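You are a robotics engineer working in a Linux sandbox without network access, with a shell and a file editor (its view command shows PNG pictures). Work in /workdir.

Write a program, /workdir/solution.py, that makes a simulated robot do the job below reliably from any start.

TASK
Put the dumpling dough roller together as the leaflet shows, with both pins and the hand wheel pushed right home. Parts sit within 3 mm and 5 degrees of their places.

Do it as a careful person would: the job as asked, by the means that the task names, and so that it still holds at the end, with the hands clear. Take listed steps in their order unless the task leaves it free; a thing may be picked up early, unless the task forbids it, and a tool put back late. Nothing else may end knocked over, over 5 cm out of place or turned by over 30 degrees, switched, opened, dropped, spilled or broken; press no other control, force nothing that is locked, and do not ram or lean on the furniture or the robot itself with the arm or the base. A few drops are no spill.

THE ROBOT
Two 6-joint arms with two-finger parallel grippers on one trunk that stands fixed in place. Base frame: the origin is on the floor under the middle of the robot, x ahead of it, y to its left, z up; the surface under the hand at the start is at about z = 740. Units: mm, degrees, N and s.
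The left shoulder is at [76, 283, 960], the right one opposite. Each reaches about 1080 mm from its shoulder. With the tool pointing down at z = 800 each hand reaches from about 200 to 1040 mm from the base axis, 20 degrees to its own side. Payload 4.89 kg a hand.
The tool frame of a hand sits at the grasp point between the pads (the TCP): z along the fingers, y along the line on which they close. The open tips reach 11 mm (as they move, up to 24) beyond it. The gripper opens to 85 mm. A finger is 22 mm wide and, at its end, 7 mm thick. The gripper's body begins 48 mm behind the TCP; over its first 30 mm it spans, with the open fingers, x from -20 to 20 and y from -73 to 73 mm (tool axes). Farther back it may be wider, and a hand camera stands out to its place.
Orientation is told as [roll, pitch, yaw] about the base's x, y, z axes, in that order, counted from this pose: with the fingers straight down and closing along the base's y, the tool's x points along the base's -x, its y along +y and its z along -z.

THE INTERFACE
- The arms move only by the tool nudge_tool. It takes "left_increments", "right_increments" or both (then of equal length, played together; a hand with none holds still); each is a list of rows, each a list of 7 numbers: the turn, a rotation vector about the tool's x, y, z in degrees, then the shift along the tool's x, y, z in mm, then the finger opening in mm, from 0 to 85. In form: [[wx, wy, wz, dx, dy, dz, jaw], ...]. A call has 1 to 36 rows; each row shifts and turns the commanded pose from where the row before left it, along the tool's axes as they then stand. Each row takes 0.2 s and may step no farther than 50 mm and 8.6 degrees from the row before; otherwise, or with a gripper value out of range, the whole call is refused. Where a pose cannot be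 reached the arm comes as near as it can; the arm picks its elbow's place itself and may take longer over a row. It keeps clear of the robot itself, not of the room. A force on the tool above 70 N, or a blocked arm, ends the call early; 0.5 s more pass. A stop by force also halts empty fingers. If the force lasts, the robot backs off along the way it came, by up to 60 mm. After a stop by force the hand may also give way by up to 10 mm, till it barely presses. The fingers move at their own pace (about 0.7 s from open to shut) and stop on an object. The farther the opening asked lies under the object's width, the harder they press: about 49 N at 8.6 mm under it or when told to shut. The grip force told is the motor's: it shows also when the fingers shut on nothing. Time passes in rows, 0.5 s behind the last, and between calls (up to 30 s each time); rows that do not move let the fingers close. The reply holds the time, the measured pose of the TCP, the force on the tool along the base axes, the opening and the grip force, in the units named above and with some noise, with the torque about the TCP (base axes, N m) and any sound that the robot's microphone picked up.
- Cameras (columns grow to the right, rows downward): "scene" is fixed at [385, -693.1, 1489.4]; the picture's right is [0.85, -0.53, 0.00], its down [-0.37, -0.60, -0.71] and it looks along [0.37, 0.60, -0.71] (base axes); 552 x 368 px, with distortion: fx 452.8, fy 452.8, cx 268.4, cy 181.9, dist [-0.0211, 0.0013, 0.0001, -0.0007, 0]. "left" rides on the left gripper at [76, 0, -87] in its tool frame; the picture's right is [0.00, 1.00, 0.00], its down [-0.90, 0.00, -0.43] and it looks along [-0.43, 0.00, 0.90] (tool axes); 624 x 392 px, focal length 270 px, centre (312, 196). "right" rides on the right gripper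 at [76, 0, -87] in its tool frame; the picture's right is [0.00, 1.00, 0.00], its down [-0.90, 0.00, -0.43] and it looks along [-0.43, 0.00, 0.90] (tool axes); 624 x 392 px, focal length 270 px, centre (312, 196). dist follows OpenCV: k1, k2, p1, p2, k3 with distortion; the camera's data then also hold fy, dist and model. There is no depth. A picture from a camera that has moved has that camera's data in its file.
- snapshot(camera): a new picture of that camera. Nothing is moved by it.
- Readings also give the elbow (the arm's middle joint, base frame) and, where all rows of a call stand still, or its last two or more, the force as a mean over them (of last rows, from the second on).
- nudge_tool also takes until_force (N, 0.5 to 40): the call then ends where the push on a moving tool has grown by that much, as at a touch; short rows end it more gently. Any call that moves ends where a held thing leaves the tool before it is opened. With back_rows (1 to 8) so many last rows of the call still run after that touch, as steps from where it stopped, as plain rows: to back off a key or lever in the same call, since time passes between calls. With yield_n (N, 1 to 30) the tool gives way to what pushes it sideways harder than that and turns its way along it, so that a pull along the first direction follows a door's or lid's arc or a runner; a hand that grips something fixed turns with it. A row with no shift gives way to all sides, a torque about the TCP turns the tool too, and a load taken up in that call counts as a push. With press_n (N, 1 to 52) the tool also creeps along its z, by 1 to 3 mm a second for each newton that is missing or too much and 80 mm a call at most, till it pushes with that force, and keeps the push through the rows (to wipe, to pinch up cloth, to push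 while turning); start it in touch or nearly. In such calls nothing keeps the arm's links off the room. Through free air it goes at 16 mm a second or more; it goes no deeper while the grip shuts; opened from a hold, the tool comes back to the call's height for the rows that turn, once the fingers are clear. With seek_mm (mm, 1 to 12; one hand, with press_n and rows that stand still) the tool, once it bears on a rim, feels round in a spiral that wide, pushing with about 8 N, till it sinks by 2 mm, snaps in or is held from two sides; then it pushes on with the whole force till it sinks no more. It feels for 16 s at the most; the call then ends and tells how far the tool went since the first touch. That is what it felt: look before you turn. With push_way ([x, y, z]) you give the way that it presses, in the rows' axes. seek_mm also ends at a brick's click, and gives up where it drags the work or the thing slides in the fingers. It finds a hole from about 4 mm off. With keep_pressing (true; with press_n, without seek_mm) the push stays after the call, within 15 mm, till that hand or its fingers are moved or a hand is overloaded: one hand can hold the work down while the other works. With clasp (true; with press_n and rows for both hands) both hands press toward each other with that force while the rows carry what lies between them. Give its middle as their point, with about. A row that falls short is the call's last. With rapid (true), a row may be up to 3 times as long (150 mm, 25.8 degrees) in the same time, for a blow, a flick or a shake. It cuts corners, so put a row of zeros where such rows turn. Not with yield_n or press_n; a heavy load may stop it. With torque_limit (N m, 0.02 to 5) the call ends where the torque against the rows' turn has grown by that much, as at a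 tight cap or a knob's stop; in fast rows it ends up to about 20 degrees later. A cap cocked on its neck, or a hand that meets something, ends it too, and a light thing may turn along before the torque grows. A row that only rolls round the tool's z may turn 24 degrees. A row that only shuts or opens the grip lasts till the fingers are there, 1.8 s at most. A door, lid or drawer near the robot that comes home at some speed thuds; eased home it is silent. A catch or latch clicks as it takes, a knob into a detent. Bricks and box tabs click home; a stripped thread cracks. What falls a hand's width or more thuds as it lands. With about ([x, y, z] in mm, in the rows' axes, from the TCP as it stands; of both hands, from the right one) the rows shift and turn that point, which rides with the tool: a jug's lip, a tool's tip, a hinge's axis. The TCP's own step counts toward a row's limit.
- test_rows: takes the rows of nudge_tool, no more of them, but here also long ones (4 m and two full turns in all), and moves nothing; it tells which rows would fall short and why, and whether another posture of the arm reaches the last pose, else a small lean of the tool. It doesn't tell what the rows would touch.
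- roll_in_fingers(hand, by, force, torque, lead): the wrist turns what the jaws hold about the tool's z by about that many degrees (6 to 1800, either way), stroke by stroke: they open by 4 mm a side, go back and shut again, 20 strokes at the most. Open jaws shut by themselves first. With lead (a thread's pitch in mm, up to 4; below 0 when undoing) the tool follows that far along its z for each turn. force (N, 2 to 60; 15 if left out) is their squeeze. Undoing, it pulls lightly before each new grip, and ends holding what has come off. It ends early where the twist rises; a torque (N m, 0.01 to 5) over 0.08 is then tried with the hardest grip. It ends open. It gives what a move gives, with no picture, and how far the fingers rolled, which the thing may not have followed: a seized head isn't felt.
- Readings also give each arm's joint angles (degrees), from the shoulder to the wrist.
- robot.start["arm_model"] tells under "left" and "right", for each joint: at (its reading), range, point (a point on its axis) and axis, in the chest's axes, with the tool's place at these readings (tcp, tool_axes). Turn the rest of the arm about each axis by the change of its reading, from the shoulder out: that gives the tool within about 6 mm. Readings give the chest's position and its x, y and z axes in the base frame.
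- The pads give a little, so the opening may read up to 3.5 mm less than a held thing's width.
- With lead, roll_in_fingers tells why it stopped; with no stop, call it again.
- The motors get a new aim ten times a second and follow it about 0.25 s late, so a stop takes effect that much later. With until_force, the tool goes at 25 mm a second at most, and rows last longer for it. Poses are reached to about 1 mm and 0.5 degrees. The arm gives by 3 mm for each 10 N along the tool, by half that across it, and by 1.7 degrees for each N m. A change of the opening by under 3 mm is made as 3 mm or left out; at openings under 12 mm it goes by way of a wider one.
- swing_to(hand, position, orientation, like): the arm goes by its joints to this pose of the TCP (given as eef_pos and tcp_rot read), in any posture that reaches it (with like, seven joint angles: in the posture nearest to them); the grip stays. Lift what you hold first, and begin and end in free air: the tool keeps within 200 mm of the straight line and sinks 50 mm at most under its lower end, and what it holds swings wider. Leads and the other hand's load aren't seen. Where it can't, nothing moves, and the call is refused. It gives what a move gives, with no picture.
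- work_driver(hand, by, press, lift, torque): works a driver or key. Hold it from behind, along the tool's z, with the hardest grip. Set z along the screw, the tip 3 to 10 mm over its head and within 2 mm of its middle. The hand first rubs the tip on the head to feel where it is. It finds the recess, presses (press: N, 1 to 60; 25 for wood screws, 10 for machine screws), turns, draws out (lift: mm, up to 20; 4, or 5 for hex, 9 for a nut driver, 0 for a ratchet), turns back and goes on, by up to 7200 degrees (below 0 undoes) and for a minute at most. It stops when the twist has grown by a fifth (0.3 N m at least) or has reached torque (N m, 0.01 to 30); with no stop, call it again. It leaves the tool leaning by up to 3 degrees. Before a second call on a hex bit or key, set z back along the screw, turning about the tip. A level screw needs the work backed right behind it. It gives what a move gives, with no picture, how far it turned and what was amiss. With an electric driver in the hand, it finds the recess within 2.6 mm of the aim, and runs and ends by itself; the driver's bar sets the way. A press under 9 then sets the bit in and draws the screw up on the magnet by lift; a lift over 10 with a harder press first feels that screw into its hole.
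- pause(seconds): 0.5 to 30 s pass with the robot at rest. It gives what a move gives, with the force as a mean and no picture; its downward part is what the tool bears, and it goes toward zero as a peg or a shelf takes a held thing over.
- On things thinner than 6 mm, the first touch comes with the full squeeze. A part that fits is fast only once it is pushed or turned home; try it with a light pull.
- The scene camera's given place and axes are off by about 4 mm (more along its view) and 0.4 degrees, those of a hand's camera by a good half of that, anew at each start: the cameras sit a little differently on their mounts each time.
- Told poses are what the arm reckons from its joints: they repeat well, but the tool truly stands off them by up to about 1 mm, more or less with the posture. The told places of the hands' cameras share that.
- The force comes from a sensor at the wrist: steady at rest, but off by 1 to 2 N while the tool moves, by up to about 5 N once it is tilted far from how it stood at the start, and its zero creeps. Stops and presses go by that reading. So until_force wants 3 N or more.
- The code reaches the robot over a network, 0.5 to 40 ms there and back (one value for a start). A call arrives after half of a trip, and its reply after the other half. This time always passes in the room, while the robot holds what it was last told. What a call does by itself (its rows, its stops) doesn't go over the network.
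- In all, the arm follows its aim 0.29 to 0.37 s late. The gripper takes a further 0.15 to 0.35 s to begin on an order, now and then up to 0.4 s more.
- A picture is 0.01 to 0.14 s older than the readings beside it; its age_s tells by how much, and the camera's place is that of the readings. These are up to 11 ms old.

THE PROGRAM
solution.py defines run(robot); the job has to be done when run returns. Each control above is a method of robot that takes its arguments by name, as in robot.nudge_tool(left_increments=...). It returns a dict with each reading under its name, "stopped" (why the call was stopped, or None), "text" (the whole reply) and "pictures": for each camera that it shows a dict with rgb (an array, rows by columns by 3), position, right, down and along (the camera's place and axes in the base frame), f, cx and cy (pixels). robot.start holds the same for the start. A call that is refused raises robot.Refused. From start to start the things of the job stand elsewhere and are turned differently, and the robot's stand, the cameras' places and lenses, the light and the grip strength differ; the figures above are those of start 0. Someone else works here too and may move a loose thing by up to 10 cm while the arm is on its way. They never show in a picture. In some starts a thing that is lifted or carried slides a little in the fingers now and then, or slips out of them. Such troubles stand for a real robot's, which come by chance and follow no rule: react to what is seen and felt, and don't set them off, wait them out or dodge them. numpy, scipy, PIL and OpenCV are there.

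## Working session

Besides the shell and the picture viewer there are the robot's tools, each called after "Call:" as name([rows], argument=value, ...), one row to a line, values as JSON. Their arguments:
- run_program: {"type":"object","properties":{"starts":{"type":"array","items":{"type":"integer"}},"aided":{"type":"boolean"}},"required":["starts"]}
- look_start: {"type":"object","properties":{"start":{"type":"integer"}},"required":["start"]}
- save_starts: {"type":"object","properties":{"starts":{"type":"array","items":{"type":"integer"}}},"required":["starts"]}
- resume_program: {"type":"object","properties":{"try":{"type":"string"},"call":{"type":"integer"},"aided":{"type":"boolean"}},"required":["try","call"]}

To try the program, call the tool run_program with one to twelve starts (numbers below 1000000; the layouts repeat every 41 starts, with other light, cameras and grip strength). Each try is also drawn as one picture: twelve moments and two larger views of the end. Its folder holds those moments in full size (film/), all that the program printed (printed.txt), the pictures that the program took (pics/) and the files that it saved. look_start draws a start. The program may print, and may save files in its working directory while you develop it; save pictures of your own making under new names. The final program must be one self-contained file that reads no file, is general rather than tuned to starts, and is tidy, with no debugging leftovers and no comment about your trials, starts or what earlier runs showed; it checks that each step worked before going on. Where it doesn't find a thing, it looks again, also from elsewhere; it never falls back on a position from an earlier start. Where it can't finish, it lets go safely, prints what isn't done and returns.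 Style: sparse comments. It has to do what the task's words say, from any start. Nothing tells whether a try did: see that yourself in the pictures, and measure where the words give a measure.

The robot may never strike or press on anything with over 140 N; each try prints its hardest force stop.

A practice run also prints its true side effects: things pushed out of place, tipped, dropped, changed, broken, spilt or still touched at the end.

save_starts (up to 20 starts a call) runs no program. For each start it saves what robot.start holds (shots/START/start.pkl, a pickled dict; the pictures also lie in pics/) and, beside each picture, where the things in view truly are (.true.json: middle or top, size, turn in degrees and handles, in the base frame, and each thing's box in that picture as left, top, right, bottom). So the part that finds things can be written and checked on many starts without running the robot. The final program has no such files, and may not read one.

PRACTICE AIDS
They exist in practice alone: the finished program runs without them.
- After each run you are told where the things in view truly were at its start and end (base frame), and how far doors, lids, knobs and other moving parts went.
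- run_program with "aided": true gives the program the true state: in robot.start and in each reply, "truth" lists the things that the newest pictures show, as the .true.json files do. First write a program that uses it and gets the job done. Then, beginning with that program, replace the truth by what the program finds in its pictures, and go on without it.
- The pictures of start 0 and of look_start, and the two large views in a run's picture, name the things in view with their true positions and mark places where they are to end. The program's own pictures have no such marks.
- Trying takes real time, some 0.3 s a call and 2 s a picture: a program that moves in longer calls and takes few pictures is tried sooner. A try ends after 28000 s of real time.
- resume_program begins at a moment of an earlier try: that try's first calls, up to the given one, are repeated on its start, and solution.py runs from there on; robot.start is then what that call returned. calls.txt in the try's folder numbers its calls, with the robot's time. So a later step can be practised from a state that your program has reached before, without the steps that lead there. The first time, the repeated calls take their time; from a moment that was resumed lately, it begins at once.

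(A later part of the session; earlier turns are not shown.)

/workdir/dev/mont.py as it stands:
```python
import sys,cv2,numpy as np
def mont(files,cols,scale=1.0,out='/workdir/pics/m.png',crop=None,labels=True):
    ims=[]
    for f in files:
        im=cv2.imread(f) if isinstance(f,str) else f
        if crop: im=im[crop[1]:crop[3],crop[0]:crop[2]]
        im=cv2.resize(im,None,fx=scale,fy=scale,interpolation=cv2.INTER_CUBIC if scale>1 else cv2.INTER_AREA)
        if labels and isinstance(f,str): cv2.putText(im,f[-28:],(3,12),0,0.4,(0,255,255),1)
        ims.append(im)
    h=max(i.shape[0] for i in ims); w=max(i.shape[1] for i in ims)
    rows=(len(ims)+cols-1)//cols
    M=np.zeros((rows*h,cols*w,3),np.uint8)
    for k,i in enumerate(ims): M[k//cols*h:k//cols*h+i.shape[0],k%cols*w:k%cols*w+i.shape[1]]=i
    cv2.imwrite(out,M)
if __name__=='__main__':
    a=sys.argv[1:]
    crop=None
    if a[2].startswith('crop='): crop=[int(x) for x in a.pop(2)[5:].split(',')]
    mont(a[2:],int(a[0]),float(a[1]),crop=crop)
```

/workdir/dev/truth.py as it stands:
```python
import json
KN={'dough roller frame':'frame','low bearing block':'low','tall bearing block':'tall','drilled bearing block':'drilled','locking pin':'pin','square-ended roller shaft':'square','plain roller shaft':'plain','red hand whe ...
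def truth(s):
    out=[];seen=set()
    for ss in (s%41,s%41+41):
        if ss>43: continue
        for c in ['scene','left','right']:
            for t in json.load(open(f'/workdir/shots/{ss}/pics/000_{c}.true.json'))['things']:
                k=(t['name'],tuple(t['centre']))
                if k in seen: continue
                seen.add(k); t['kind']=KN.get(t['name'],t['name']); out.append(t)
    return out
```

```bash
cd /workdir && cat src/g_bench.py src/d_arm.py
```

```text
# ---------------------------------------------------------------- knowing the bench

SURVEY = [(470, 440, 0, 0), (680, 620, -90, 0), (740, 470, 0, 15), (640, 330, 90, 0),
          (660, 30, 90, 0), (740, 160, -10, 15), (680, 340, -90, 0), (450, 130, 0, 0)]
DETOURS = ((0, 0, 0), (-30, -70, 25), (-40, 60, -25))
GROUPS = (["wheel", "green", "yellow"], 2 * list(BLOCKS), ["square", "plain", "tray"], ["pin", "pin"])
SPANS = (190, 240, 300, 380)
ON_TABLE, BY_FRAME = (1.5, 1.5, 0.6, 1, 1, 2), (1.5, 1.5, 1, 0.15, 0.15, 0.5)


class Trouble(Exception):
    """A step did not go as planned."""


class Bench:
    """The two arms and what is known of the things before them."""

    def __init__(self, robot):
        self.arms = [Arm(robot, hand) for hand in HANDS]
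        self.things, self.top, self.seen_frame, self.seats, self.tours = [], None, None, seats(), 0

    @property
    def frame(self):
        return next(t for t in self.things if t.kind == "frame")

    def besides(self, *things):
        return [t for t in self.things if t not in things]

    def other(self, arm):
        return self.arms[arm is self.arms[0]]

    def way_to(self, arm, goal):
        return route(arm, goal, self.besides(arm.load) + self.other(arm).bodies(), arm.load and (arm.load.shape, arm.hold))

    def travel(self, arm, goal, way=None):
        way = way or self.way_to(arm, goal)
        if way is None:
            raise Trouble("no free way for the arm")
        if not arm.go(*way, step=30 if arm.load else 45):
            note("travel stopped", arm.stopped, arm.pose, arm.force)  #DEV
            raise Trouble("the arm was stopped on its way")

    def reach(self, arm, goal):
        """Sends an empty hand to the goal if it can get there."""
        way = self.way_to(arm, goal)
        return way is not None and arm.go(*way)

    def park(self, arm, alone=False):
        """Takes the arm out of the way. A part that it holds is kept low over the place that it came from."""
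        home = arm.rest if arm.load else shift(450, 520 * arm.side, 1060) @ DOWN
        if apart(arm.aim, home)[0] < 20:
            return
        for attempt in range(6):
            way = self.way_to(arm, home)
            if way:
                break
            note("  backing out", arm.hand)  #DEV
            if attempt == 1 and not alone:
                self.park(self.other(arm), True)
            else:
                arm.go(moved(arm.aim, 30 * (Z if arm.load or attempt > 3 else -arm.aim[:3, 2])), until_force=10, step=10)
        self.travel(arm, home, way)

    def tour(self):
        """Pictures of the whole bench from above, by each hand that is free; each tour has other viewpoints."""
        pictures, (dx, dy, dyaw) = [], DETOURS[self.tours % len(DETOURS)]
        self.tours += 1
        for arm in self.arms:
            if arm.load:
                continue
            other = self.other(arm)
            self.park(other)
            for k, (x, y, yaw, pitch) in enumerate(SURVEY):
                T = shift(x + dx, (y + dy) * arm.side, 1130) @ turn(Z, (yaw + dyaw) * arm.side) @ turn(Y, -pitch) @ DOWN @ pose(-CAMERA[:3, 3])
                if not np.isfinite(arm.chain.strain(T)):
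                    continue
                if other.load:
                    if not (has_room(hand_shape(85), T, other.bodies(), 45) and self.reach(arm, T)):
                        continue
                elif arm.aim[2, 3] < 1020 or k == 0:
                    self.travel(arm, T)
                else:
                    arm.go(*arm.sweep(arm.aim, T), jaw=85)
                pictures.append(self.look(arm) if other.load else arm.look())
        return pictures

    def move_frame(self, T):
        change = shift(*T[:2, 3], TABLE) @ turn(Z, heading(T[:2, 0])) @ inv(self.frame.T)
        for thing in [self.frame] + [t for t in self.things if t.built]:
            thing.T = change @ thing.T

    def missing(self, kinds):
        return [kind for kind, n in Counter(kinds).items() for _ in range(n - sum(t.kind == kind for t in self.things))]

    def belied(self, thing, pictures):
        """Whether new pictures show that a thing has gone; if it has not, its pose is refreshed."""
        others, again = self.besides(thing), Thing(thing.kind, thing.T)
        if sum(p.shows(apply(thing.T, thing.shape.inside), others).mean() for p in pictures
               if np.linalg.norm(p.T[:3, 3] - thing.middle) < 520) < 1.5:
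            return False
        settle(again, pictures, others)
        if again.score < 0.85 * thing.score or apart(thing.T, again.T)[0] > 3: note("  again", thing.kind, thing.score, again.score, *apart(thing.T, again.T))  #DEV
        if again.score < 0.8 * thing.score:
            return True
        if thing is self.frame:
            self.move_frame(again.T)
        else:
            thing.T = again.T
        return False

    def find_furniture(self, pictures):
        """Finds the leaflet's stand, the frame and both boards; adds more pictures where these do not do."""
        for _ in DETOURS:
            volume, fixed = Volume(pictures), []
            for kinds in (["stand"], ["frame"], ["board", "board"]):
                fixed += find(kinds, volume, fixed)
            if len(fixed) == 4:
                break
            pictures += self.tour()
        else:
            raise Trouble("the frame, the boards and the leaflet are not all to be seen")
        fit(fixed, pictures, [], FLAT, (6, 5, 4, 3, 2.5, 2, 2), slack=0.4, calibrate=True)
        fixed[0].kind, fixed[0].shape = "leaflet", SHAPES["leaflet"]
        fixed[2:] = [Thing(f"{hand} board", shift(*b.T[:2, 3], TABLE) @ turn(Z, heading(b.T[:2, 0]) % 180 - 180))
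                     for hand, b in zip(HANDS, sorted(fixed[2:], key=lambda b: -b.T[1, 3]))]
        self.things, self.top = fixed, volume.top

    def survey(self):
        """Looks over the bench and finds whatever is not known, or is no longer where it was."""
        pictures, first = self.tour(), not self.things
        if first:
            self.find_furniture(pictures)
        else:
            loads = [arm.load for arm in self.arms]
            self.things = [t for t in self.things if t.built or t in loads or t.shape.radius > 110 or not self.belied(t, pictures)]
            if self.belied(self.frame, pictures):
                others = [t for t in self.besides(self.frame) if not t.built]
                for frame in find(["frame"], Volume(pictures, others, self.top), others, 0.3):
                    self.move_frame(frame.T)
        for groups in (GROUPS[:-1], GROUPS):
            wanted = list(filter(None, map(self.missing, groups)))
            volume = wanted and Volume(pictures, self.things, self.top)
            for kinds in wanted:
                self.things += find(kinds, volume, self.things)
        if first:
            fit(self.things, pictures, [], [FLAT if t.shape.radius > 110 else (3,) * 6 for t in self.things], (2.5, 2, 2, 2),
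                slack=0.4, calibrate=True)
            for arm in self.arms:
                arm.calibrated = True
        note("survey", *[f"{t.kind} {t.score:.2f}" for t in self.things if t.score], self.missing(sum(GROUPS, [])))  #DEV

    def look(self, arm):
        picture = arm.look()
        picture.clear &= ~picture.cover([(t.shape, t.T) for t in self.other(arm).bodies()], 3)
        return picture

    def post(self, arm, part, marks, side, busy=(), spans=SPANS, avoid=()):
        """Sends the arm where it can watch marks on a part while the other tool passes through the `busy` poses.

        It looks from about `side`, and from no direction that it is to `avoid`.
        """
        other = self.other(arm)
        rivals = [t for T in (other.pose, *busy) for t in other.bodies(T)]
        views = lookouts(arm, marks, side, self.besides(part), rivals, spans)
        for T in itertools.islice((T for T in views if all(angle((T @ CAMERA)[:3, 2], way) > 35 for way in avoid)), 6):
            if self.reach(arm, T):
                note("  posted", apply(T, CAMERA[:3, 3]) - marks.mean(0), side)  #DEV
                return True
        return False

    def watch(self, part, marks, side, spans=SPANS, avoid=()):
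        """Posts a free hand, the nearer one if it can, with the other out of the way."""
        for arm in sorted(self.arms, key=lambda arm: np.linalg.norm(arm.pose[:3, 3] - marks[0])):
            if not arm.load:
                self.park(self.other(arm))
                if self.post(arm, part, marks, side, (), spans, avoid):
                    return arm
        raise Trouble(f"the {part.kind} part cannot be looked at")

    def sight(self, thing, pictures, spread, axes=None):
        """Fits the thing to close pictures and tells how well it is borne out."""
        others, expected = self.besides(thing), thing.T
        axes = pose(thing.middle) if axes is None else axes
        search(thing, pictures, others, np.array(spread), axes)
        fit([thing], pictures, others, spread, (2.5, 2, 1.5, 1.5), [axes], [expected])
        return judge(thing, pictures, others)

    def sees_frame(self, arm):
        c = apply(inv(arm.pose @ CAMERA) @ self.frame.T, self.frame.shape.sparse)
        share = (np.abs(c[:, :2]) < c[:, 2:] * (1.1, 0.7)).all(1).mean()
        note("  share", share)  #DEV
        return share > 0.35

    def measure(self, part, pictures, spread, axes):
        """Fits a part and the frame together and gives the part's score. `seen_frame` is where the first picture has the frame."""
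        others, expected, frames = self.besides(self.frame, part), [self.frame.T, part.T], []
        for picture in pictures:
            frames.append(Thing("frame", self.frame.T))
            search(frames[-1], [picture], others + [part], np.array((2, 2, 1, 0.1, 0.1, 0.6)))
            fit(frames[-1:], [picture], others + [part], BY_FRAME, (2.5, 2), expected=expected[:1])
            picture.error = inv(picture.T) @ frames[0].T @ inv(frames[-1].T) @ picture.T
        frame = frames[0]
        search(part, pictures, others + [frame], np.array(spread), axes)
        fit([frame, part], pictures, others, [BY_FRAME, spread], (2.5, 2, 1.5, 1.5, 1.5), [pose(frame.middle), axes], expected,
            [0.7, 1.5][:len(pictures)])
        score = judge(part, pictures, others + [frame])
        if max(judge(frame, [p], others + [part]) for p in pictures) < 0.5:
            note("  no frame", *[judge(frame, [p], others + [part]) for p in pictures])  #DEV
            raise Trouble("the frame is not where it was")
        if np.any(np.greater(apart(frame.T, self.frame.T), (3, 1))):
            note("  FRAME MOVED", inv(self.frame.T) @ frame.T)  #DEV
            self.move_frame(frame.T)
        self.seen_frame = frame.T
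        return score


class Arm:
    """One arm. `aim` is where its tool stands when nothing pushes on it; rows are reckoned from there."""

    def __init__(self, robot, hand):
        self.robot, self.hand = robot, hand
        self.side = 1 if hand == "left" else -1
        self.chain = Chain(np.add(robot.start["chest position"], (60, 420 * self.side, 0)))
        self.mount, self.skew, self.calibrated = np.eye(4), np.eye(4), False
        self.tone = table_tone(robot.start["pictures"][hand]["rgb"])
        self.read(robot.start)
        self.aim, self.jaw = self.pose, 85.0
        self.load, self.hold, self.grip, self.rest = None, None, None, None

    def read(self, reply):
        def get(name):
            return np.array(reply[f"{self.hand}_{name}"], float)

        self.told = pose(get("eef_pos"), Rotation.from_euler("xyz", get("tcp_rot"), degrees=True).as_matrix()) @ DOWN
        self.pose = self.told @ self.skew
        self.force, self.width, self.stopped = get("wrist_force"), float(get("width")), reply["stopped"]
        self.stopped = self.stopped or "out of reach" in reply["text"]
        for line in reply["text"].split("\n"):  #DEV
            if line.startswith("heard"): note("  TEXT", line[:200])  #DEV

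    def look(self):
        """Takes a picture; from then on the tool's pose is reckoned as that picture has it."""
        picture = Picture(self.robot.snapshot(camera=self.hand)["pictures"][self.hand], self)
        self.skew = inv(self.told) @ picture.tool
        self.aim, self.pose = self.aim @ inv(self.pose) @ picture.tool, picture.tool
        if self.load:
            self.load.T = self.pose @ self.hold
        return picture

    def bodies(self, T=None):
        """The hand and the arm as things, with the tool at T or where it is."""
        T = self.pose if T is None else T
        found, q = [Thing("hand", T, hand_shape(self.width))], self.chain.joints(T)
        if np.isfinite(q).all():
            centres, radii = self.chain.balls(q)
            ball = unit(np.delete(box(*[(-1, 0, 1)] * 3), 13, axis=0))
            limbs = [np.vstack([centres[k] + radii[k] * ball for k in ends]) for ends in ((0, 7), (8, 11), (12, 15), (16, 17))]
            limbs.append(np.vstack([end + UPPER_ARM_GUARD * ball for end in self.chain.upper_arm(q)[[0, -1]]]))
            found.append(Thing("arm", np.eye(4), Shape(limbs, spacing=40.0)))
        return found

    def rows(self, track):
        return {f"{self.hand}_increments": [np.r_[np.roll(untwist(inv(a) @ b), 3), self.jaw].tolist() for a, b in zip(track, track[1:])]}

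    def can_follow(self, poses):
        try:
            return "fall short" not in self.robot.test_rows(**self.rows([self.aim] + poses[::-(len(poses) // 36 + 1)][::-1]))["text"]
        except self.robot.Refused:
            return False

    def go(self, *poses, jaw=None, step=45.0, rest=1, free=True, **options):
        """Moves along straight lines through the poses. False where the move was stopped or fell short."""
        self.jaw = float(np.clip(self.jaw if jaw is None else jaw, 0, 85))
        track = [self.aim]
        for goal in poses:
            start = track[-1]
            mm, degrees = apart(start, goal)
            n = int(max(mm / step, degrees / min(8.0, step / 3))) + 1
            track += [between(start, goal, (k + 1) / n) for k in range(n)]
        if poses and apart(*track[-2:])[0] > 15:
            track.insert(-1, between(*track[-2:], 0.75))
        track += track[-1:] * rest
        for k in range(0, len(track) - 1, 36):
            part = track[k:k + 37]
            self.read(self.robot.nudge_tool(**self.rows(part), **options))
            mm, degrees = apart(part[-1], self.pose)
            if self.stopped or free and (mm > 15 or degrees > 6):
                self.aim = self.pose
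                return False
        self.aim = track[-1]
        if free:
            self.aim = between(self.aim, self.pose, 0.5 if mm < 1.5 and degrees < 1 else 1)
        return True

    def feel(self, way, width):
        """Presses lightly along `way` and feels round for the opening."""
        self.read(self.robot.nudge_tool(**self.rows([self.aim] * 3), press_n=8, seek_mm=width, push_way=(way @ self.pose[:3, :3]).tolist()))
        self.aim = self.pose

    def sweep(self, start, goal):
        """The poses on the way that turns every joint evenly."""
        a, b = self.chain.joints(start), self.chain.joints(goal)
        if not np.isfinite(a + b).all():
            return [between(start, goal, t) for t in np.linspace(0, 1, 12)[1:]]
        n = int(max(apart(start, goal)[0] / 36, np.abs(a - b).max() / 7, apart(start, goal)[1] / 7)) + 1
        return [self.chain.tool(q) for q in np.linspace(a, b, n + 1)[1:-1]] + [goal]
```

```bash
cd /workdir && grep -n "" runs/026_start28/notes.txt | sed -n '/drilled block on the wheel side/,$p' | cut -c1-200 | head -150
```

```text
111:c402 p111 t869 drilled block on the wheel side 1.97 l29 l30 left short 4 at [651.3 165.0 762.9] G [-0.0 15.9 27.6 110.4 -110.4 29.6]
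112:c406 p112 t876   pick 0.80 0.73 [-0.3 1.4 -0.1 -0.5 -0.4 -0.1]
113:c410 p112 t883   lifted 0.30 [2.0 -0.5 -0.5]
114:c410 p112 t883  drilled block on the wheel side 0.94 l30 l30 left short 4
115:c412 p112 t889   TEXT heard: thud
116:c412 p112 t889 travel stopped stopped in row 21 (left hand): the held thing left the tool; the commanded pose is now the measured one [660.0 138.5 1002.0 74.2 157.2 8.9] [0.3 0.5 0.5]
117:c412 p112 t889 TROUBLE the arm was stopped on its way
118:c451 p128 t958 survey leaflet 0.74 frame 0.75 wheel 1.02 green 0.90 yellow 0.90 drilled 0.86 tall 0.62 tall 0.60 low 0.73 plain 0.69 tray 0.68 square 0.68 pin 0.95 pin 0.90 low 0.55 drilled 0.76 [
119:c451 p128 t958 drilled block on the wheel side 1.93 l28 l30 left short 4 at [716.5 158.6 763.6] G [-0.0 15.9 27.6 110.4 -110.4 29.6]
120:c457 p129 t974   pick 0.85 0.76 [-0.1 2.0 -0.3 -0.0 0.8 -0.0]
121:c461 p129 t981   lifted 0.30 [2.0 -0.7 -1.4]
122:c461 p129 t981  drilled block on the wheel side 0.94 l28 l30 left short 4
123:c463 p129 t989   share 1.00
124:c464 p130 t989   in hand 0.81 [-0.1 0.0 -0.0 0.0] 0.75 [-1.7 3.5 0.0 -0.0] 0.71 [-1.3 3.3 0.0 -1.2]
125:c466 p130 t992   in 31.46 4 [-1.7 -1.9 -1.9] [-0.4 -0.2 31.5 -0.4 0.1 -0.2]
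126:c467 p130 t996   felt 22.88 [-0.9 -2.0 0.2] [-1.0 0.1 22.9 -1.6 -0.0 0.6]
127:c468 p130 t997   on 17.93 [-1.2 -1.2 2.0] [-1.2 -0.0 17.9 -2.5 -0.0 0.4]
128:c470 p131 t999   in hand 0.68 [5.9 0.0 -0.0 0.0] 0.65 [5.6 0.7 -0.0 0.0] 0.45 [4.9 -1.0 0.0 7.9]
129:c470 p131 t999   SLID [5.9 0.0 0.0 -0.0 0.0 0.0]
130:c470 p131 t999  drilled block on the wheel side 0.97 l32 l30 left short 4
131:c471 p131 t1000   share 1.00
132:c472 p132 t1000   in hand 0.60 [1.2 -0.0 -0.0 0.0] 0.57 [1.6 -1.3 0.0 -0.0] 0.61 [1.4 0.8 -0.0 -6.7]
133:c474 p133 t1002   in hand 0.67 [0.1 0.0 -0.0 0.0] 0.62 [0.7 -2.5 -0.0 -0.0] 0.53 [0.9 -0.2 -0.0 -3.6]
134:c476 p133 t1005   in 15.77 4 [-1.7 -2.6 -1.1] [-0.5 -0.5 15.8 -0.2 -0.1 -0.2]
135:c477 p133 t1022   felt 15.22 [-2.4 -0.7 6.2] [0.1 -1.0 15.2 -1.9 -0.1 -0.3]
136:c478 p133 t1024   on 15.24 [-1.2 -1.8 2.0] [-0.2 -1.2 15.2 -2.7 0.0 -0.3]
137:c480 p134 t1025   in hand 0.62 [-0.2 0.0 -0.0 0.0] 0.66 [0.8 -1.3 -0.0 0.0] 0.54 [0.7 -0.4 -0.0 -2.5]
138:c482 p135 t1027   in hand 0.68 [-0.0 0.0 -0.0 0.0] 0.70 [1.9 -2.6 -0.0 0.0] 0.68 [2.3 -2.6 0.0 -2.4]
139:c484 p135 t1030   in 20.32 4 [-1.6 -1.6 0.5] [-0.3 -0.1 20.3 -0.3 0.1 -0.2]
140:c485 p135 t1031   on 20.37 [-1.8 -2.5 1.9] [-0.1 -0.3 20.4 -0.7 -0.2 0.1]
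141:c488 p135 t1039   posted [115.9 -200.8 62.1] [0.1 -1.0 -0.0]
142:c490 p137 t1039   in hand 0.54 [-1.2 5.8 -0.0 -3.5] 0.43 [10.3 -7.6 -0.0 -17.0] 0.47 [-2.6 6.1 -0.0 0.5] 0.43 [-6.3 5.6 -0.0 8.5]
143:c490 p137 t1039   SLID [3.1 0.0 3.0 -0.0 -10.2 0.0]
144:c490 p137 t1039  drilled block on the wheel side 0.83 l37 l40 left short 0
145:c493 p137 t1049   share 1.00
146:c494 p138 t1049   in hand 0.70 [0.1 -0.0 -0.0 -0.0] 0.68 [0.9 -3.6 -0.0 -0.0] 0.65 [1.9 -3.5 -0.0 -1.5]
147:c496 p138 t1053   in 15.80 0 [-1.7 -0.6 -0.1] [-0.3 -0.9 15.8 -0.5 0.1 -0.1]
148:c497 p138 t1059   felt 13.75 [-2.1 -3.9 1.1] [-0.1 -3.1 13.8 -0.4 -0.2 -0.2]
149:c498 p138 t1060   on 13.76 [-1.6 -3.1 1.9] [-0.2 -3.3 13.8 -1.1 0.1 -0.1]
150:c500 p139 t1062   in hand 0.69 [0.2 -0.0 -0.0 -0.0] 0.57 [-0.7 -1.6 0.0 0.0] 0.66 [1.9 -3.6 0.0 -1.5]
151:c502 p139 t1065   in 16.35 0 [-1.1 -0.2 -0.6] [0.0 -0.9 16.4 -0.2 -0.0 -0.1]
152:c503 p139 t1066   on 15.12 [-1.6 -1.7 -0.8] [-0.5 -2.2 15.1 -0.6 -0.0 0.0]
153:c506 p139 t1073   posted [60.0 -223.9 62.1] [0.0 -1.0 -0.0]
154:c508 p141 t1073   in hand 0.58 [-1.4 0.1 -0.0 4.1]
155:c511 p143 t1075   in hand 0.55 [-0.6 0.7 -0.0 0.0] 0.46 [-1.0 1.0 -0.0 0.0] 0.46 [-1.0 1.1 -0.0 0.0] 0.43 [-3.9 -0.2 -0.0 14.1]
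156:c513 p143 t1081   in 24.00 0 [-1.3 -1.7 -1.3] [-1.1 -0.3 24.0 -0.4 0.1 -0.2]
157:c514 p143 t1084   felt 16.91 [-1.8 -1.9 0.7] [-1.5 -6.4 16.9 -1.6 -0.6 -1.0]
158:c515 p143 t1085   on 16.96 [-1.4 -2.4 1.4] [-1.6 -6.5 17.0 -2.2 -0.6 -1.0]
159:c518 p145 t1087   in hand 0.55 [-1.0 0.1 -0.0 4.3] 0.47 [-0.6 0.6 -0.0 0.0] 0.47 [-3.3 1.8 -0.0 9.0] 0.44 [-4.4 1.4 -0.0 14.2]
160:c518 p145 t1087   SLID [-2.7 0.0 1.0 -0.0 8.5 0.0]
161:c518 p145 t1087  drilled block on the wheel side 0.57 l38 l32 left short 0
162:c521 p145 t1096   share 1.00
163:c522 p146 t1096   in hand 0.63 [-0.4 0.0 -0.0 0.0] 0.57 [-0.7 -3.8 -0.0 0.0] 0.65 [3.2 -1.7 -0.0 -8.5]
164:c522 p146 t1096   SLID [3.2 -0.0 -1.7 0.0 -8.5 -0.0]
165:c522 p146 t1096  drilled block on the wheel side 1.39 l31 l40 left short 4
166:c523 p146 t1098   share 1.00
167:c524 p147 t1098   in hand 0.69 [0.5 -0.0 0.0 -0.0] 0.65 [0.1 -1.9 0.0 0.0] 0.65 [1.9 -2.7 -0.0 -1.5]
168:c526 p147 t1102   in 17.67 4 [-2.5 -1.4 -0.4] [0.0 -0.9 17.7 -0.6 0.1 -0.1]
169:c527 p147 t1119   felt 14.94 [-4.1 -6.8 6.4] [-0.6 -3.8 14.9 -1.7 -0.1 -0.3]
170:c528 p147 t1120   on 14.90 [-3.4 -1.8 2.0] [-0.4 -4.0 14.9 -2.5 0.1 -0.1]
171:c530 p148 t1122   in hand 0.71 [0.1 -0.0 0.0 -0.0] 0.71 [1.1 -3.9 -0.0 0.0] 0.66 [1.7 -3.2 -0.0 -1.4]
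172:c532 p149 t1123   in hand 0.74 [0.2 -0.0 0.0 0.0] 0.70 [0.5 -0.0 0.0 -0.0] 0.68 [0.5 -3.7 -0.0 3.0]
173:c534 p149 t1126   in 20.77 4 [-1.8 -1.5 -1.5] [-0.2 -0.4 20.8 -0.2 0.1 0.1]
174:c535 p149 t1128   on 19.19 [-1.8 -2.0 1.2] [-0.3 -1.9 19.2 -1.0 0.1 0.1]
175:c538 p149 t1135   posted [60.0 -223.9 62.1] [0.1 -1.0 0.0]
176:c540 p151 t1135   in hand 0.45 [1.7 5.5 0.0 7.6] 0.42 [-4.8 7.1 -0.0 7.0] 0.41 [2.2 6.6 -0.0 6.5] 0.40 [2.3 6.7 0.0 6.6]
177:c540 p151 t1135   SLID [2.9 0.0 1.3 0.0 7.6 0.0]
178:c540 p151 t1135  drilled block on the wheel side 0.62 l41 l33 left short 0
179:c543 p151 t1145   share 1.00
180:c544 p152 t1145   in hand 0.66 [-4.9 -0.0 -0.0 -0.0] 0.67 [-3.0 -5.3 -0.0 -0.0] 0.63 [-2.6 -5.6 -0.0 -0.8]
181:c544 p152 t1145   SLID [-3.0 -0.0 -5.3 -0.0 -0.0 -0.0]
182:c544 p152 t1145  drilled block on the wheel side 1.53 l32 l33 left short 8
183:c545 p152 t1147   share 1.00
184:c546 p153 t1147   in hand 0.70 [-0.4 -0.0 0.0 -0.0] 0.67 [-0.3 -0.3 -0.0 -0.0] 0.64 [-0.1 -0.5 -0.0 -0.8]
185:c548 p153 t1150   in 21.26 8 [-1.9 -1.8 -2.1] [0.3 -0.8 21.3 -0.3 -0.2 0.2]
186:c549 p153 t1168   felt 21.69 [-1.4 7.5 7.4] [1.0 -1.0 21.7 -2.2 0.6 0.6]
187:c550 p153 t1168   on 20.97 [-1.7 -1.2 0.7] [1.0 -1.6 21.0 -2.9 0.6 0.6]
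188:c552 p154 t1170   in hand 0.69 [-0.0 -0.0 0.0 0.0] 0.64 [1.3 -3.7 -0.0 0.0] 0.65 [1.5 -1.7 0.0 -4.0]
189:c554 p155 t1171   in hand 0.70 [0.0 -0.0 -0.0 0.0] 0.67 [0.2 -0.4 0.0 0.0] 0.68 [1.6 -1.8 0.0 -4.0]
190:c556 p155 t1175   in 21.35 8 [-2.4 -0.1 -0.7] [0.2 -1.1 21.4 -0.4 -0.1 0.1]
191:c557 p155 t1176   on 21.19 [-3.2 -1.2 1.5] [-0.1 -1.3 21.2 -1.3 0.0 -0.0]
192:c560 p155 t1184   posted [115.9 -200.8 62.1] [0.0 -1.0 0.0]
193:c562 p157 t1184   in hand 0.57 [-1.0 4.7 -0.0 -3.6]
194:c562 p157 t1184   SLID [-1.3 0.0 4.6 -0.0 -3.6 0.0]
195:c562 p157 t1184  drilled block on the wheel side 0.67 l34 l36 left short 0
196:c565 p157 t1190   share 1.00
197:c566 p158 t1190   in hand 0.73 [-0.2 -0.0 -0.0 0.0] 0.69 [0.8 -3.9 -0.0 -0.0] 0.67 [2.0 -5.5 0.0 -0.5]
198:c568 p158 t1194   in 15.59 0 [-1.6 0.2 -0.2] [-0.1 -1.6 15.6 -0.2 0.1 -0.1]
199:c569 p158 t1206   felt 15.39 [-2.6 -3.9 0.7] [-0.4 -2.0 15.4 -0.7 -0.3 0.0]
200:c570 p158 t1207   on 15.36 [-2.2 -3.3 2.1] [-0.6 -2.3 15.4 -1.6 -0.1 0.1]
201:c572 p159 t1209   in hand 0.73 [-0.1 -0.0 -0.0 0.0] 0.69 [1.3 -4.4 -0.0 -0.0] 0.66 [1.3 -4.3 0.0 -0.5]
202:c574 p159 t1212   in 15.06 0 [-1.7 -2.1 -1.4] [-0.3 -1.6 15.1 0.1 0.0 -0.1]
203:c575 p159 t1214   on 15.03 [-2.4 -1.7 1.4] [-0.1 -1.9 15.0 -0.8 0.1 -0.0]
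204:c578 p159 t1221   posted [60.0 -223.9 62.1] [0.0 -1.0 0.0]
205:c580 p161 t1221   in hand 0.58 [-0.5 1.1 -0.0 0.2]
206:c582 p161 t1224   in 22.78 0 [-1.4 0.9 -0.1] [-0.6 -1.2 22.8 -0.2 -0.0 -0.1]
207:c583 p161 t1228   felt 13.63 [-1.8 -2.0 0.5] [0.6 -1.9 13.6 -0.1 -0.1 -0.1]
208:c584 p161 t1229   on 13.62 [-2.2 -3.0 1.4] [0.3 -2.3 13.6 -0.8 0.0 -0.2]
209:c587 p163 t1231   in hand 0.57 [-0.3 0.4 -0.0 0.0] 0.45 [-0.3 0.4 -0.0 -0.1] 0.45 [-0.5 0.5 -0.0 -0.0] 0.42 [-3.7 -1.8 -0.0 14.9]
210:c589 p163 t1237   in 15.41 0 [-1.8 -1.3 -1.2] [0.6 -0.3 15.4 -0.1 -0.0 -0.0]
211:c590 p163 t1238   on 13.74 [-1.7 -0.3 -0.8] [-0.5 -1.9 13.7 -0.9 0.1 -0.1]
212:c593 p165 t1240   in hand 0.50 [0.6 0.3 -0.0 -2.9] 0.47 [0.3 -0.4 -0.0 -0.0] 0.46 [1.1 0.5 -0.0 -2.0] 0.45 [-2.8 -2.2 -0.0 12.3]
213:c596 p167 t1245   in hand 0.56 [-0.1 -1.0 -0.0 2.9] 0.47 [-0.3 -1.0 -0.0 3.0] 0.46 [-0.3 -0.9 -0.0 2.9] 0.46 [-0.3 -0.7 -0.0 2.8]
214:c599 p169 t1250   in hand 0.53 [-0.3 -0.1 -0.0 1.9] 0.45 [-0.3 0.4 -0.0 -0.0] 0.43 [-0.6 -0.1 -0.0 2.0] 0.44 [-3.9 0.3 0.0 14.1]
215:c601 p169 t1257   in 15.00 0 [-2.6 0.3 -1.0] [-0.1 -1.6 15.0 -0.0 0.1 -0.2]
216:c602 p169 t1262   felt 14.97 [-1.3 -2.6 0.2] [0.1 -1.8 15.0 -0.4 -0.3 -0.6]
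217:c603 p169 t1263   on 14.95 [-1.3 -3.3 1.2] [0.3 -2.0 15.0 -1.1 -0.2 -0.5]
218:c606 p171 t1265   in hand 0.57 [-0.6 -0.3 -0.0 1.6]
219:c609 p173 t1266   in hand 0.53 [0.2 0.6 -0.0 -1.6] 0.47 [-7.4 -0.2 -0.0 17.3] 0.64 [-17.5 2.6 -0.0 33.8] 0.44 [0.6 0.7 -0.0 -2.8]
220:c609 p173 t1266   SLID [-18.5 0.0 3.7 -0.0 37.5 0.0]
221:c609 p173 t1266  drilled block on the wheel side 0.88 l32 l1 left short 4
222:c613 p173 t1279   share 1.00
223:c614 p174 t1279   in hand 0.78 [-0.8 0.0 -0.0 0.0] 0.77 [-0.9 0.8 -0.0 0.0] 0.74 [-2.0 0.9 -0.0 2.1]
224:c616 p174 t1282   in 30.25 4 [-0.8 -0.6 0.6] [-0.2 -0.3 30.3 -0.0 -0.1 0.1]
225:c617 p174 t1288   felt 6.21 [-1.3 0.4 1.4] [-0.0 1.4 6.2 0.6 0.2 0.1]
226:c618 p174 t1289   on 6.22 [-1.3 -0.3 4.7] [-0.1 1.3 6.2 0.5 0.2 0.1]
227:c620 p175 t1291   in hand 0.77 [0.0 0.0 0.0 0.0] 0.71 [0.1 -1.6 0.0 0.1] 0.72 [-1.0 0.3 0.0 2.0]
228:c622 p175 t1294   in 30.03 4 [-1.0 -0.6 -0.9] [-0.0 -0.5 30.0 0.2 -0.1 0.2]
229:c625 p175 t1301   posted [-0.0 -289.8 77.6] [0.1 -1.0 -0.0]
230:c627 p177 t1301   in hand 0.71 [-0.6 -0.5 -0.0 2.0]
231:c629 p177 t1304   in 31.54 4 [-0.9 -0.5 -0.7] [-0.7 -0.2 31.5 -0.4 0.1 -0.0]
232:c630 p177 t1310   felt 7.32 [-0.9 -0.2 1.5] [0.1 0.5 7.3 0.1 0.7 -0.2]
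233:c631 p177 t1311   on 7.33 [-1.4 -1.0 6.7] [0.1 0.3 7.3 -0.1 0.7 -0.1]
234:c634 p179 t1313   in hand 0.70 [0.3 -0.5 -0.0 -1.2]
235:c636 p179 t1316   in 8.14 4 [-1.1 -0.2 -0.5] [0.8 0.8 8.1 0.1 -0.2 -0.1]
236:c637 p179 t1318   on 8.06 [-1.7 -1.1 6.3] [0.7 0.5 8.1 -0.1 -0.3 -0.1]
237:c640 p181 t1319   in hand 0.71 [0.2 1.3 -0.0 0.4]
238:c643 p183 t1321   in hand 0.73 [0.0 0.1 -0.0 -0.2]
239:c645 p183 t1324   in 30.99 4 [-1.1 0.1 -1.3] [-0.6 -1.1 31.0 -0.1 -0.1 -0.1]
240:c646 p183 t1332   felt 30.52 [-3.4 -2.0 7.1] [-1.9 -11.7 30.5 -0.6 -0.0 -0.8]
241:c649 p185 t1333   in hand 0.70 [-0.8 -0.6 -0.0 3.0]
242:c652 p187 t1335   in hand 0.70 [-0.2 0.2 0.0 0.1]
243:c655 p189 t1337   in hand 0.73 [-0.1 -0.0 -0.0 0.4]
244:c657 p189 t1340   in 7.14 4 [-1.1 -0.1 -0.9] [-0.4 0.5 7.1 -0.0 0.1 0.1]
245:c658 p189 t1342   on 7.05 [-1.3 -0.8 6.2] [-0.4 0.2 7.0 -0.1 -0.0 0.1]
246:c661 p191 t1343   in hand 0.72 [0.1 -0.1 0.0 -0.3]
247:c663 p191 t1346   in 31.84 4 [-1.0 0.3 1.3] [0.4 -0.7 31.8 -0.3 -0.1 0.0]
248:c664 p191 t1352   felt 7.32 [-1.5 -0.1 2.0] [0.4 0.7 7.3 0.2 -0.1 0.0]
249:c665 p191 t1353   on 7.32 [-1.6 -0.8 6.8] [0.4 0.6 7.3 0.1 -0.1 0.0]
250:c668 p193 t1354   in hand 0.72 [-0.1 0.1 -0.0 -0.2]
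251:c671 p195 t1356   in hand 0.73 [-0.3 0.8 0.0 1.0]
252:c673 p195 t1359   in 31.30 4 [-0.9 -0.2 -0.7] [-0.7 -0.4 31.3 -0.3 0.2 -0.1]
253:c676 p197 t1360   in hand 0.73 [-0.1 0.1 0.0 0.4]
254:c678 p197 t1363   in 31.53 4 [-1.2 0.4 -0.5] [-1.3 0.3 31.5 0.2 -0.1 0.1]
255:c679 p197 t1374   felt 6.49 [-1.2 0.1 1.0] [0.7 -0.1 6.5 -1.0 -0.3 -0.3]
256:c680 p197 t1375   on 6.40 [-1.5 -0.9 4.6] [0.7 -0.1 6.4 -1.1 -0.3 -0.3]
257:c683 p199 t1377   in hand 0.71 [0.4 -0.4 -0.0 -1.4]
258:c685 p199 t1380   in 31.42 4 [-0.8 0.7 -0.4] [0.9 0.3 31.4 -0.1 0.2 -0.2]
259:c688 p201 t1381   in hand 0.72 [-0.1 0.4 -0.0 -0.1]
260:c690 p201 t1384   in 30.91 4 [-1.2 0.2 -1.0] [-0.6 -1.3 30.9 -0.2 -0.2 0.2]
```

View /workdir/runs/026_start28/film.png

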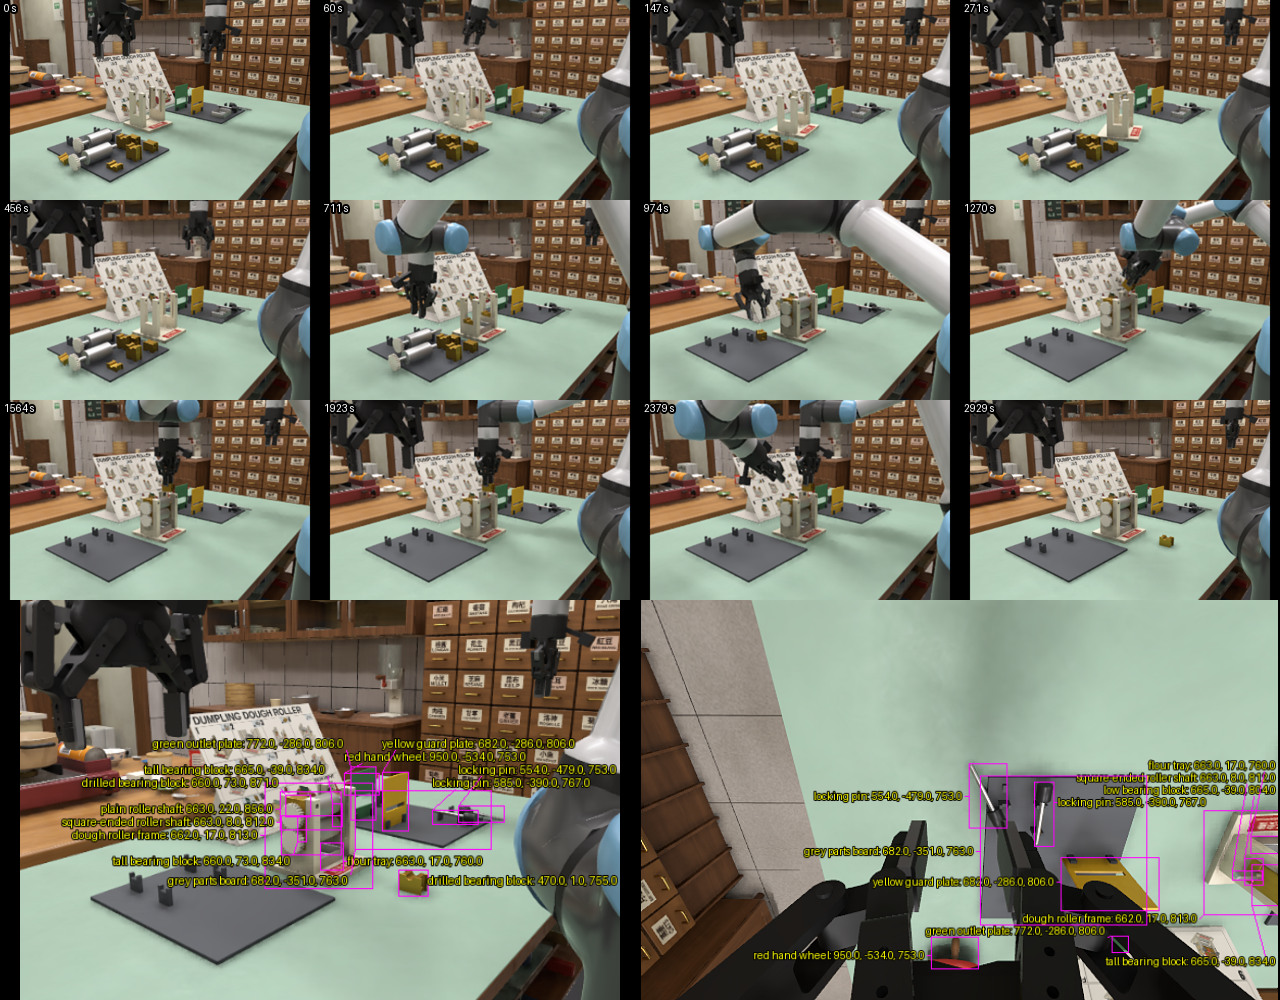

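```bash
cd /workdir && cat dev/env.py && cat src/b_models.py && ls runs/026_start28/pics | sed -n '1,5p;380,390p'
```

```text
import os; os.environ['OMP_NUM_THREADS']=os.environ['OPENBLAS_NUM_THREADS']='1'
import sys,glob,pickle,time,json
sys.path.insert(0,'/workdir/dev')
for _f in sorted(glob.glob('/workdir/src/*.py')): exec(compile(open(_f).read(),_f,'exec'))
from mont import mont
from truth import truth,KN
np.set_printoptions(precision=2,suppress=True,linewidth=170)
def rundir(run): return sorted(glob.glob(f'/workdir/runs/{run}'))[-1]
def loadlog(run):
    d=rundir(run); out=[]
    with open(d+'/log.pkl','rb') as f:
        while True:
            try: out.append(pickle.load(f))
            except EOFError: break
    files=[f for f in sorted(glob.glob(d+'/pics/*.png'),key=lambda f:int(f.split('/')[-1].split('_')[0])) if '/000_' not in f]
    files=files[len(files)-sum(len(r['pictures']) for n,k,r in out[1:]):]
    for n,kw,rep in out:
        for c,p in rep['pictures'].items():
            p['file']=f'{d}/pics/000_{c}.png' if n=='start' else files.pop(0)
    return out
def withrgb(p): return dict(p,rgb=cv2.imread(p['file'])[...,::-1].copy())
class Fake:
    def __init__(s,start): s.start=dict(start,pictures={c:withrgb(start['pictures'][c]) if c in start['pictures'] and os.path.exists(start['pictures'][c]['file']) else dict(rgb=np.zeros((240,8,3),np.uint8)) for c in HANDS})
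def loadpics(run,first=0,last=None,arms=None):
    L=loadlog(run); arms=arms or {h:Arm(Fake(L[0][2]),h) for h in HANDS}; P=[]; k=0
    for n,kw,rep in L[1:]:
        if n=='snapshot':
            (h,p),=rep['pictures'].items()
            if k>=first and (last is None or k<last): P.append(Picture(withrgb(p),arms[h])); P[-1].file=p['file']; P[-1].eef=arms[h].pose
            k+=1
        elif 'left_width' in rep:
            for a in arms.values(): a.read(rep)
    return arms,P
def draw(p,things,k=2,crop=None,gamma=.7,col=(255,0,255)):
    im=cv2.resize((255*(cv2.imread(p.file)/255.)**gamma).astype(np.uint8),None,fx=k,fy=k,interpolation=cv2.INTER_CUBIC)
    for t in things:
        s=p.edges(t,[o for o in things if o is not t])
        if s is None: continue
        for u,n in zip(s[1],s[2]):
            d=n[::-1]*(1,-1)*.6
            cv2.line(im,tuple(((u-d+.5)*k*8-4).astype(int)),tuple(((u+d+.5)*k*8-4).astype(int)),col,1,cv2.LINE_AA,3)
    return im if crop is None else im[int(crop[1]*k):int(crop[3]*k),int(crop[0]*k):int(crop[2]*k)]
PAL={'table':(60,110,60),'board':(130,70,70),'brass':(0,200,255),'wood':(30,80,150),'red':(0,0,255),'green':(0,255,0),'pale':(255,255,255),'dark':(200,0,200)}
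def classes(p): return (np.clip(sum(p.maps[c][...,None]/255.*np.array(v) for c,v in PAL.items()),0,255)*(.3+.7*(p.clear>0))[...,None]).astype(np.uint8)
def world(s):
    arms,P=loadpics(f'012_start{s}'); P=P[1:9]+P[10:]
    th,m,er,top=pickle.load(open(f'/workdir/dev/world{s}.pkl','rb'))
    for h in HANDS: arms[h].mount=m[h]
    for p,e in zip(P,er): p.error=e
    return arms,P,[Thing(*t) for t in th],top
def around(P,T,at,n=3,w=60):
    probe=Thing('low',pose(at)); out=[]
    for p in best_views(probe,P,[],n):
        u=np.clip(p.project(np.array(at,float)),w,(624-w,392-w)).astype(int); c=(u[0]-w,u[1]-w,u[0]+w,u[1]+w)
        out.append(draw(p,T,3,c))
    return out
def states(run):
    out=[]
    with open(rundir(run)+'/states.pkl','rb') as f:
        while True:
            try: out.append(pickle.load(f))
            except EOFError: break
    return out
def revive(st,start):
    job=Job.__new__(Job); job.things=[]; job.top=st['top']; job.seats=seats(); job.tours=1; job.seen_frame=None; job.arms=[Arm(start,h) for h in HANDS]
    for d in st['things']: t=Thing(d['kind'],d['T']); vars(t).update(d); job.things.append(t)
    for a,d in zip(job.arms,st['arms']): vars(a).update(d); a.load=None if d['load'] is None else job.things[d['load']]; a.grip=d.get('grip') and Move(**{k:v for k,v in dict(d['grip'],arm=a).items() if k!='then'})
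    for s,i in zip(job.seats,st['seats']): s.part=None if i is None else job.things[i]
    return job
def note(*a): str(a[0]).strip()=='TEXT' or print(*[untwist(v).round(1) if isinstance(v,np.ndarray) and v.shape==(4,4) else round(v,2) if isinstance(v,float) else v for v in a])
def scene(run,name,pics):
    """job at the last state called name; pictures by number p (as in notes)"""
    L=loadlog(run); S=states(run); st=S[name] if isinstance(name,int) else [s for s in S if s['name'].startswith(name)][-1]; job=revive(st,Fake(L[0][2])); P={}; k=0
    for n,kw,rep in L[1:]:
        if n=='snapshot':
            k+=1; (h,p),=rep['pictures'].items()
            if k in pics: P[k]=Picture(withrgb(p),job.arms[HANDS.index(h)]); P[k].file=p['file']; P[k].truth=rep.get('truth'); P[k].told_eef=P[k].arm.told
        elif 'left_width' in rep:
            for a in job.arms: a.read(rep)
    return job,[P[k] for k in pics]


# ---------------------------------------------------------------- the parts, each turned as it is built in
# Frame axes: x toward the hand wheel, y away from the label, z up.

def frame_shape():
    solids = [box((-70, 70), (-75, 75), (0, 8))]
    solids += [box((-70, 70), (s * 30.5, s * 75), (8, 11)) for s in (-1, 1)]
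    lines = [oblong(2, 11.0, (-45, 45), (-72, -42.3))]
    for sx in (-1, 1):
        solids.append(box((sx * 43.2, sx * 70), (-30.5, 30.5), (8, 11)))
        solids.append(box((sx * 47.3, sx * 65), (-37.9, 37.9), (11, 50)))
        solids.append(box((sx * 47.3, sx * 65), (-16.75, 16.75), (50, 55.7)))
        for sy in (-1, 1):
            solids.append(box((sx * 51, sx * 65), (sy * 16.75, sy * 37.9), (50, 146.7)))
            solids.append(box((sx * 47.3, sx * 51), (sy * 16.75, sy * 27.2), (50, 146.7)))
            solids.append(box((sx * 47.3, sx * 51), (sy * 33, sy * 37.9), (50, 146.7)))
            lines += [loop(ring(1, sy * y, 4.8, (sx * 56.2, 134.8), 10)) for y in (16.75, 37.9)]
    return Shape(solids, lines)


def block_shape(height, seats, hole=None):
    """Seats: -1 for a half-round seat below, 1 for one on top."""
    h = height / 2
    solids = [box((-12.4, 12.4), (s * 7.5, s * 15.9), (-h, h)) for s in (-1, 1)]
    solids += [box((sx * 9.9, sx * 12.4), (sy * 15.9, sy * 20.8), (-h, h)) for sx in (-1, 1) for sy in (-1, 1)]
    arc = np.radians([0, 36, 72, 108, 144, 180])
    for a, b in zip(arc, arc[1:]):
        solids.append(prism(0, (-12.4, 12.4), [(7.5 * np.cos(t), s * (h - 7.5 * np.sin(t) * (s in seats)))
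                                               for t in (a, b) for s in (-1, 1)]))
    lines = [loop(ring(1, y, 4.9, (0, hole), 10)) for y in (-15.9, 15.9) if hole is not None]
    return Shape(solids, lines, spacing=2.0)


def roller_shape(square):
    solids = [lathe(0, [(-41.6, 21), (41.6, 21)], sides=32), lathe(0, [(-82, 20.5), (-72, 20.5)]),
              lathe(0, [(-72, 7), (-41.6, 7)], sides=16), lathe(0, [(41.6, 7), (74.5 if square else 70, 7)], sides=16)]
    if square:
        solids.append(np.vstack([box((74.5, 97.5), (-5, 5), (-5, 5)), box([100], (-3.5, 3.5), (-3.5, 3.5))]))
    return Shape(solids)


def shaft_end_shape():
    square = np.vstack([box((74.5, 97.5), (-5, 5), (-5, 5)), box([100], (-3.5, 3.5), (-3.5, 3.5))])
    return Shape([lathe(0, [(64, 7), (74.5, 7)], sides=16), square], spacing=1.0)


def pin_shape():
    shape = Shape([lathe(1, [(-54.5, 11.7), (-28.5, 11.7)]), lathe(1, [(-28.5, 4), (47, 4), (54.5, 2)], sides=16)], spacing=2.0)
    shape.inside, shape.coloured = box([0], np.arange(-25, 52, 2), [0]), shape.points[:, 1] > -28
    return shape


def tray_shape():
    def outline(z, inset):
        x, y = 42.5 - inset, 29 - inset
        return [(x, y, z), (-x, y, z), (-x, -y, z), (x, -y, z)]

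    rims = np.array([outline(-12, 1.2), outline(11, 0), outline(11, 2.5), outline(-12, 3.7)])
    walls = [rims[:, [k, k - 1]].reshape(-1, 3) for k in range(4)]
    return Shape(walls + [np.array(outline(-12, 3.7) + outline(-10, 3.6))])


def plate_shape(window):
    lo, hi = window
    return Shape([box((-50, 50), (-2, 2), (-59, lo)), box((-50, 50), (-2, 2), (hi, 59))]
                 + [box((s * 41, s * 50), (-2, 2), (lo, hi)) for s in (-1, 1)])


def wheel_shape():
    handle = lathe(0, [(7.4, 5.8), (42, 8.8), (48.5, 8), (51.5, 5)], (0, -43), 16)
    hole = [oblong(0, x, (-5.5, 5.5), (-5.5, 5.5)) for x in (-10.5, 10.5)]
    return Shape([lathe(0, [(-4.5, 59.5), (7.4, 59.5)], sides=48), lathe(0, [(-10.5, 15), (10.5, 15)]), handle], hole)


def board_shape(holders=()):
    return Shape([box((-125, 125), (-155, 155), (0, 7))]
                 + [box((x - dx, x + dx), (y - dy, y + dy), (7, top)) for x, y, dx, dy, top in holders], spacing=6.0)


def stand_shape():
    """The leaflet as it is searched for: its face, with free room to either side and before it."""
    def on_face(xs):
        return np.array([(x, 0.545 * z - 95, z) for x in xs for z in (12, 45, 78, 110)])

    shape = Shape([prism(0, (-210, 210), [(-96, 0), (50, 268), (94, 0)])], spacing=8.0)
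    shape.inside = np.vstack([on_face((-200, -190, -100, 0, 100, 190, 200)), box(range(-180, 181, 40), [-90], [4])])
    around = np.vstack([on_face((-228, -218, 218, 228)), box(range(-200, 201, 25), [-108], [4])])
    shape.beside = lambda T: apply(T, around)
    return shape


def leaflet_shape():
    return Shape([prism(0, (-210, 210), [(-96, 0), (50, 268), (53, 266), (-91, 0)]), box((-210, 210), (-94, 94), (0, 2)),
                  prism(0, (-122, 122), [(-94, 0), (30, 228), (89, 0)])], spacing=8.0)


WINDOWS = {"yellow": (-20.5, -9.7), "green": (-29.5, -0.8)}
ROLLER_HOLDERS = [(x, y, 4, 13, 37) for x in (-63, 45.5) for y in (35, 115)]
OTHER_HOLDERS = ([(x, y, 9, 3, 27) for x in (40, 98) for y in (-113, -63.5)] + [(x, -137, 5, 5, 15) for x in (40, 98)]
                 + [(x, y, 6, 7.5, 27) for x in (-100, -30) for y in (0, 90)] + [(55, y, 13, 6, 47) for y in (52, 118)])
SHAPES = {"frame": frame_shape(), "tray": tray_shape(), "low": block_shape(16, [1]),
          "tall": block_shape(44, [-1, 1]), "drilled": block_shape(30, [-1], 3.8),
          "square": roller_shape(True), "plain": roller_shape(False), "pin": pin_shape(),
          **{kind: plate_shape(window) for kind, window in WINDOWS.items()}, "wheel": wheel_shape(), "shaft": shaft_end_shape(),
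          "stand": stand_shape(), "leaflet": leaflet_shape(),
          "board": board_shape(), "left board": board_shape(ROLLER_HOLDERS), "right board": board_shape(OTHER_HOLDERS)}
TABLE = 740.0


class Thing:
    def __init__(self, kind, T, shape=None):
        self.kind, self.T, self.shape, self.score, self.built = kind, T, shape or SHAPES[kind], 0.0, False

    @property
    def middle(self):
        return apply(self.T, self.shape.middle)
000_left.json
000_left.png
000_right.json
000_right.png
000_scene.json
1498_left.png
149_left.json
149_left.png
1504_right.json
1504_right.png
1505_left.json
1505_left.png
1509_right.json
1509_right.png
1510_left.json
1510_left.png
```

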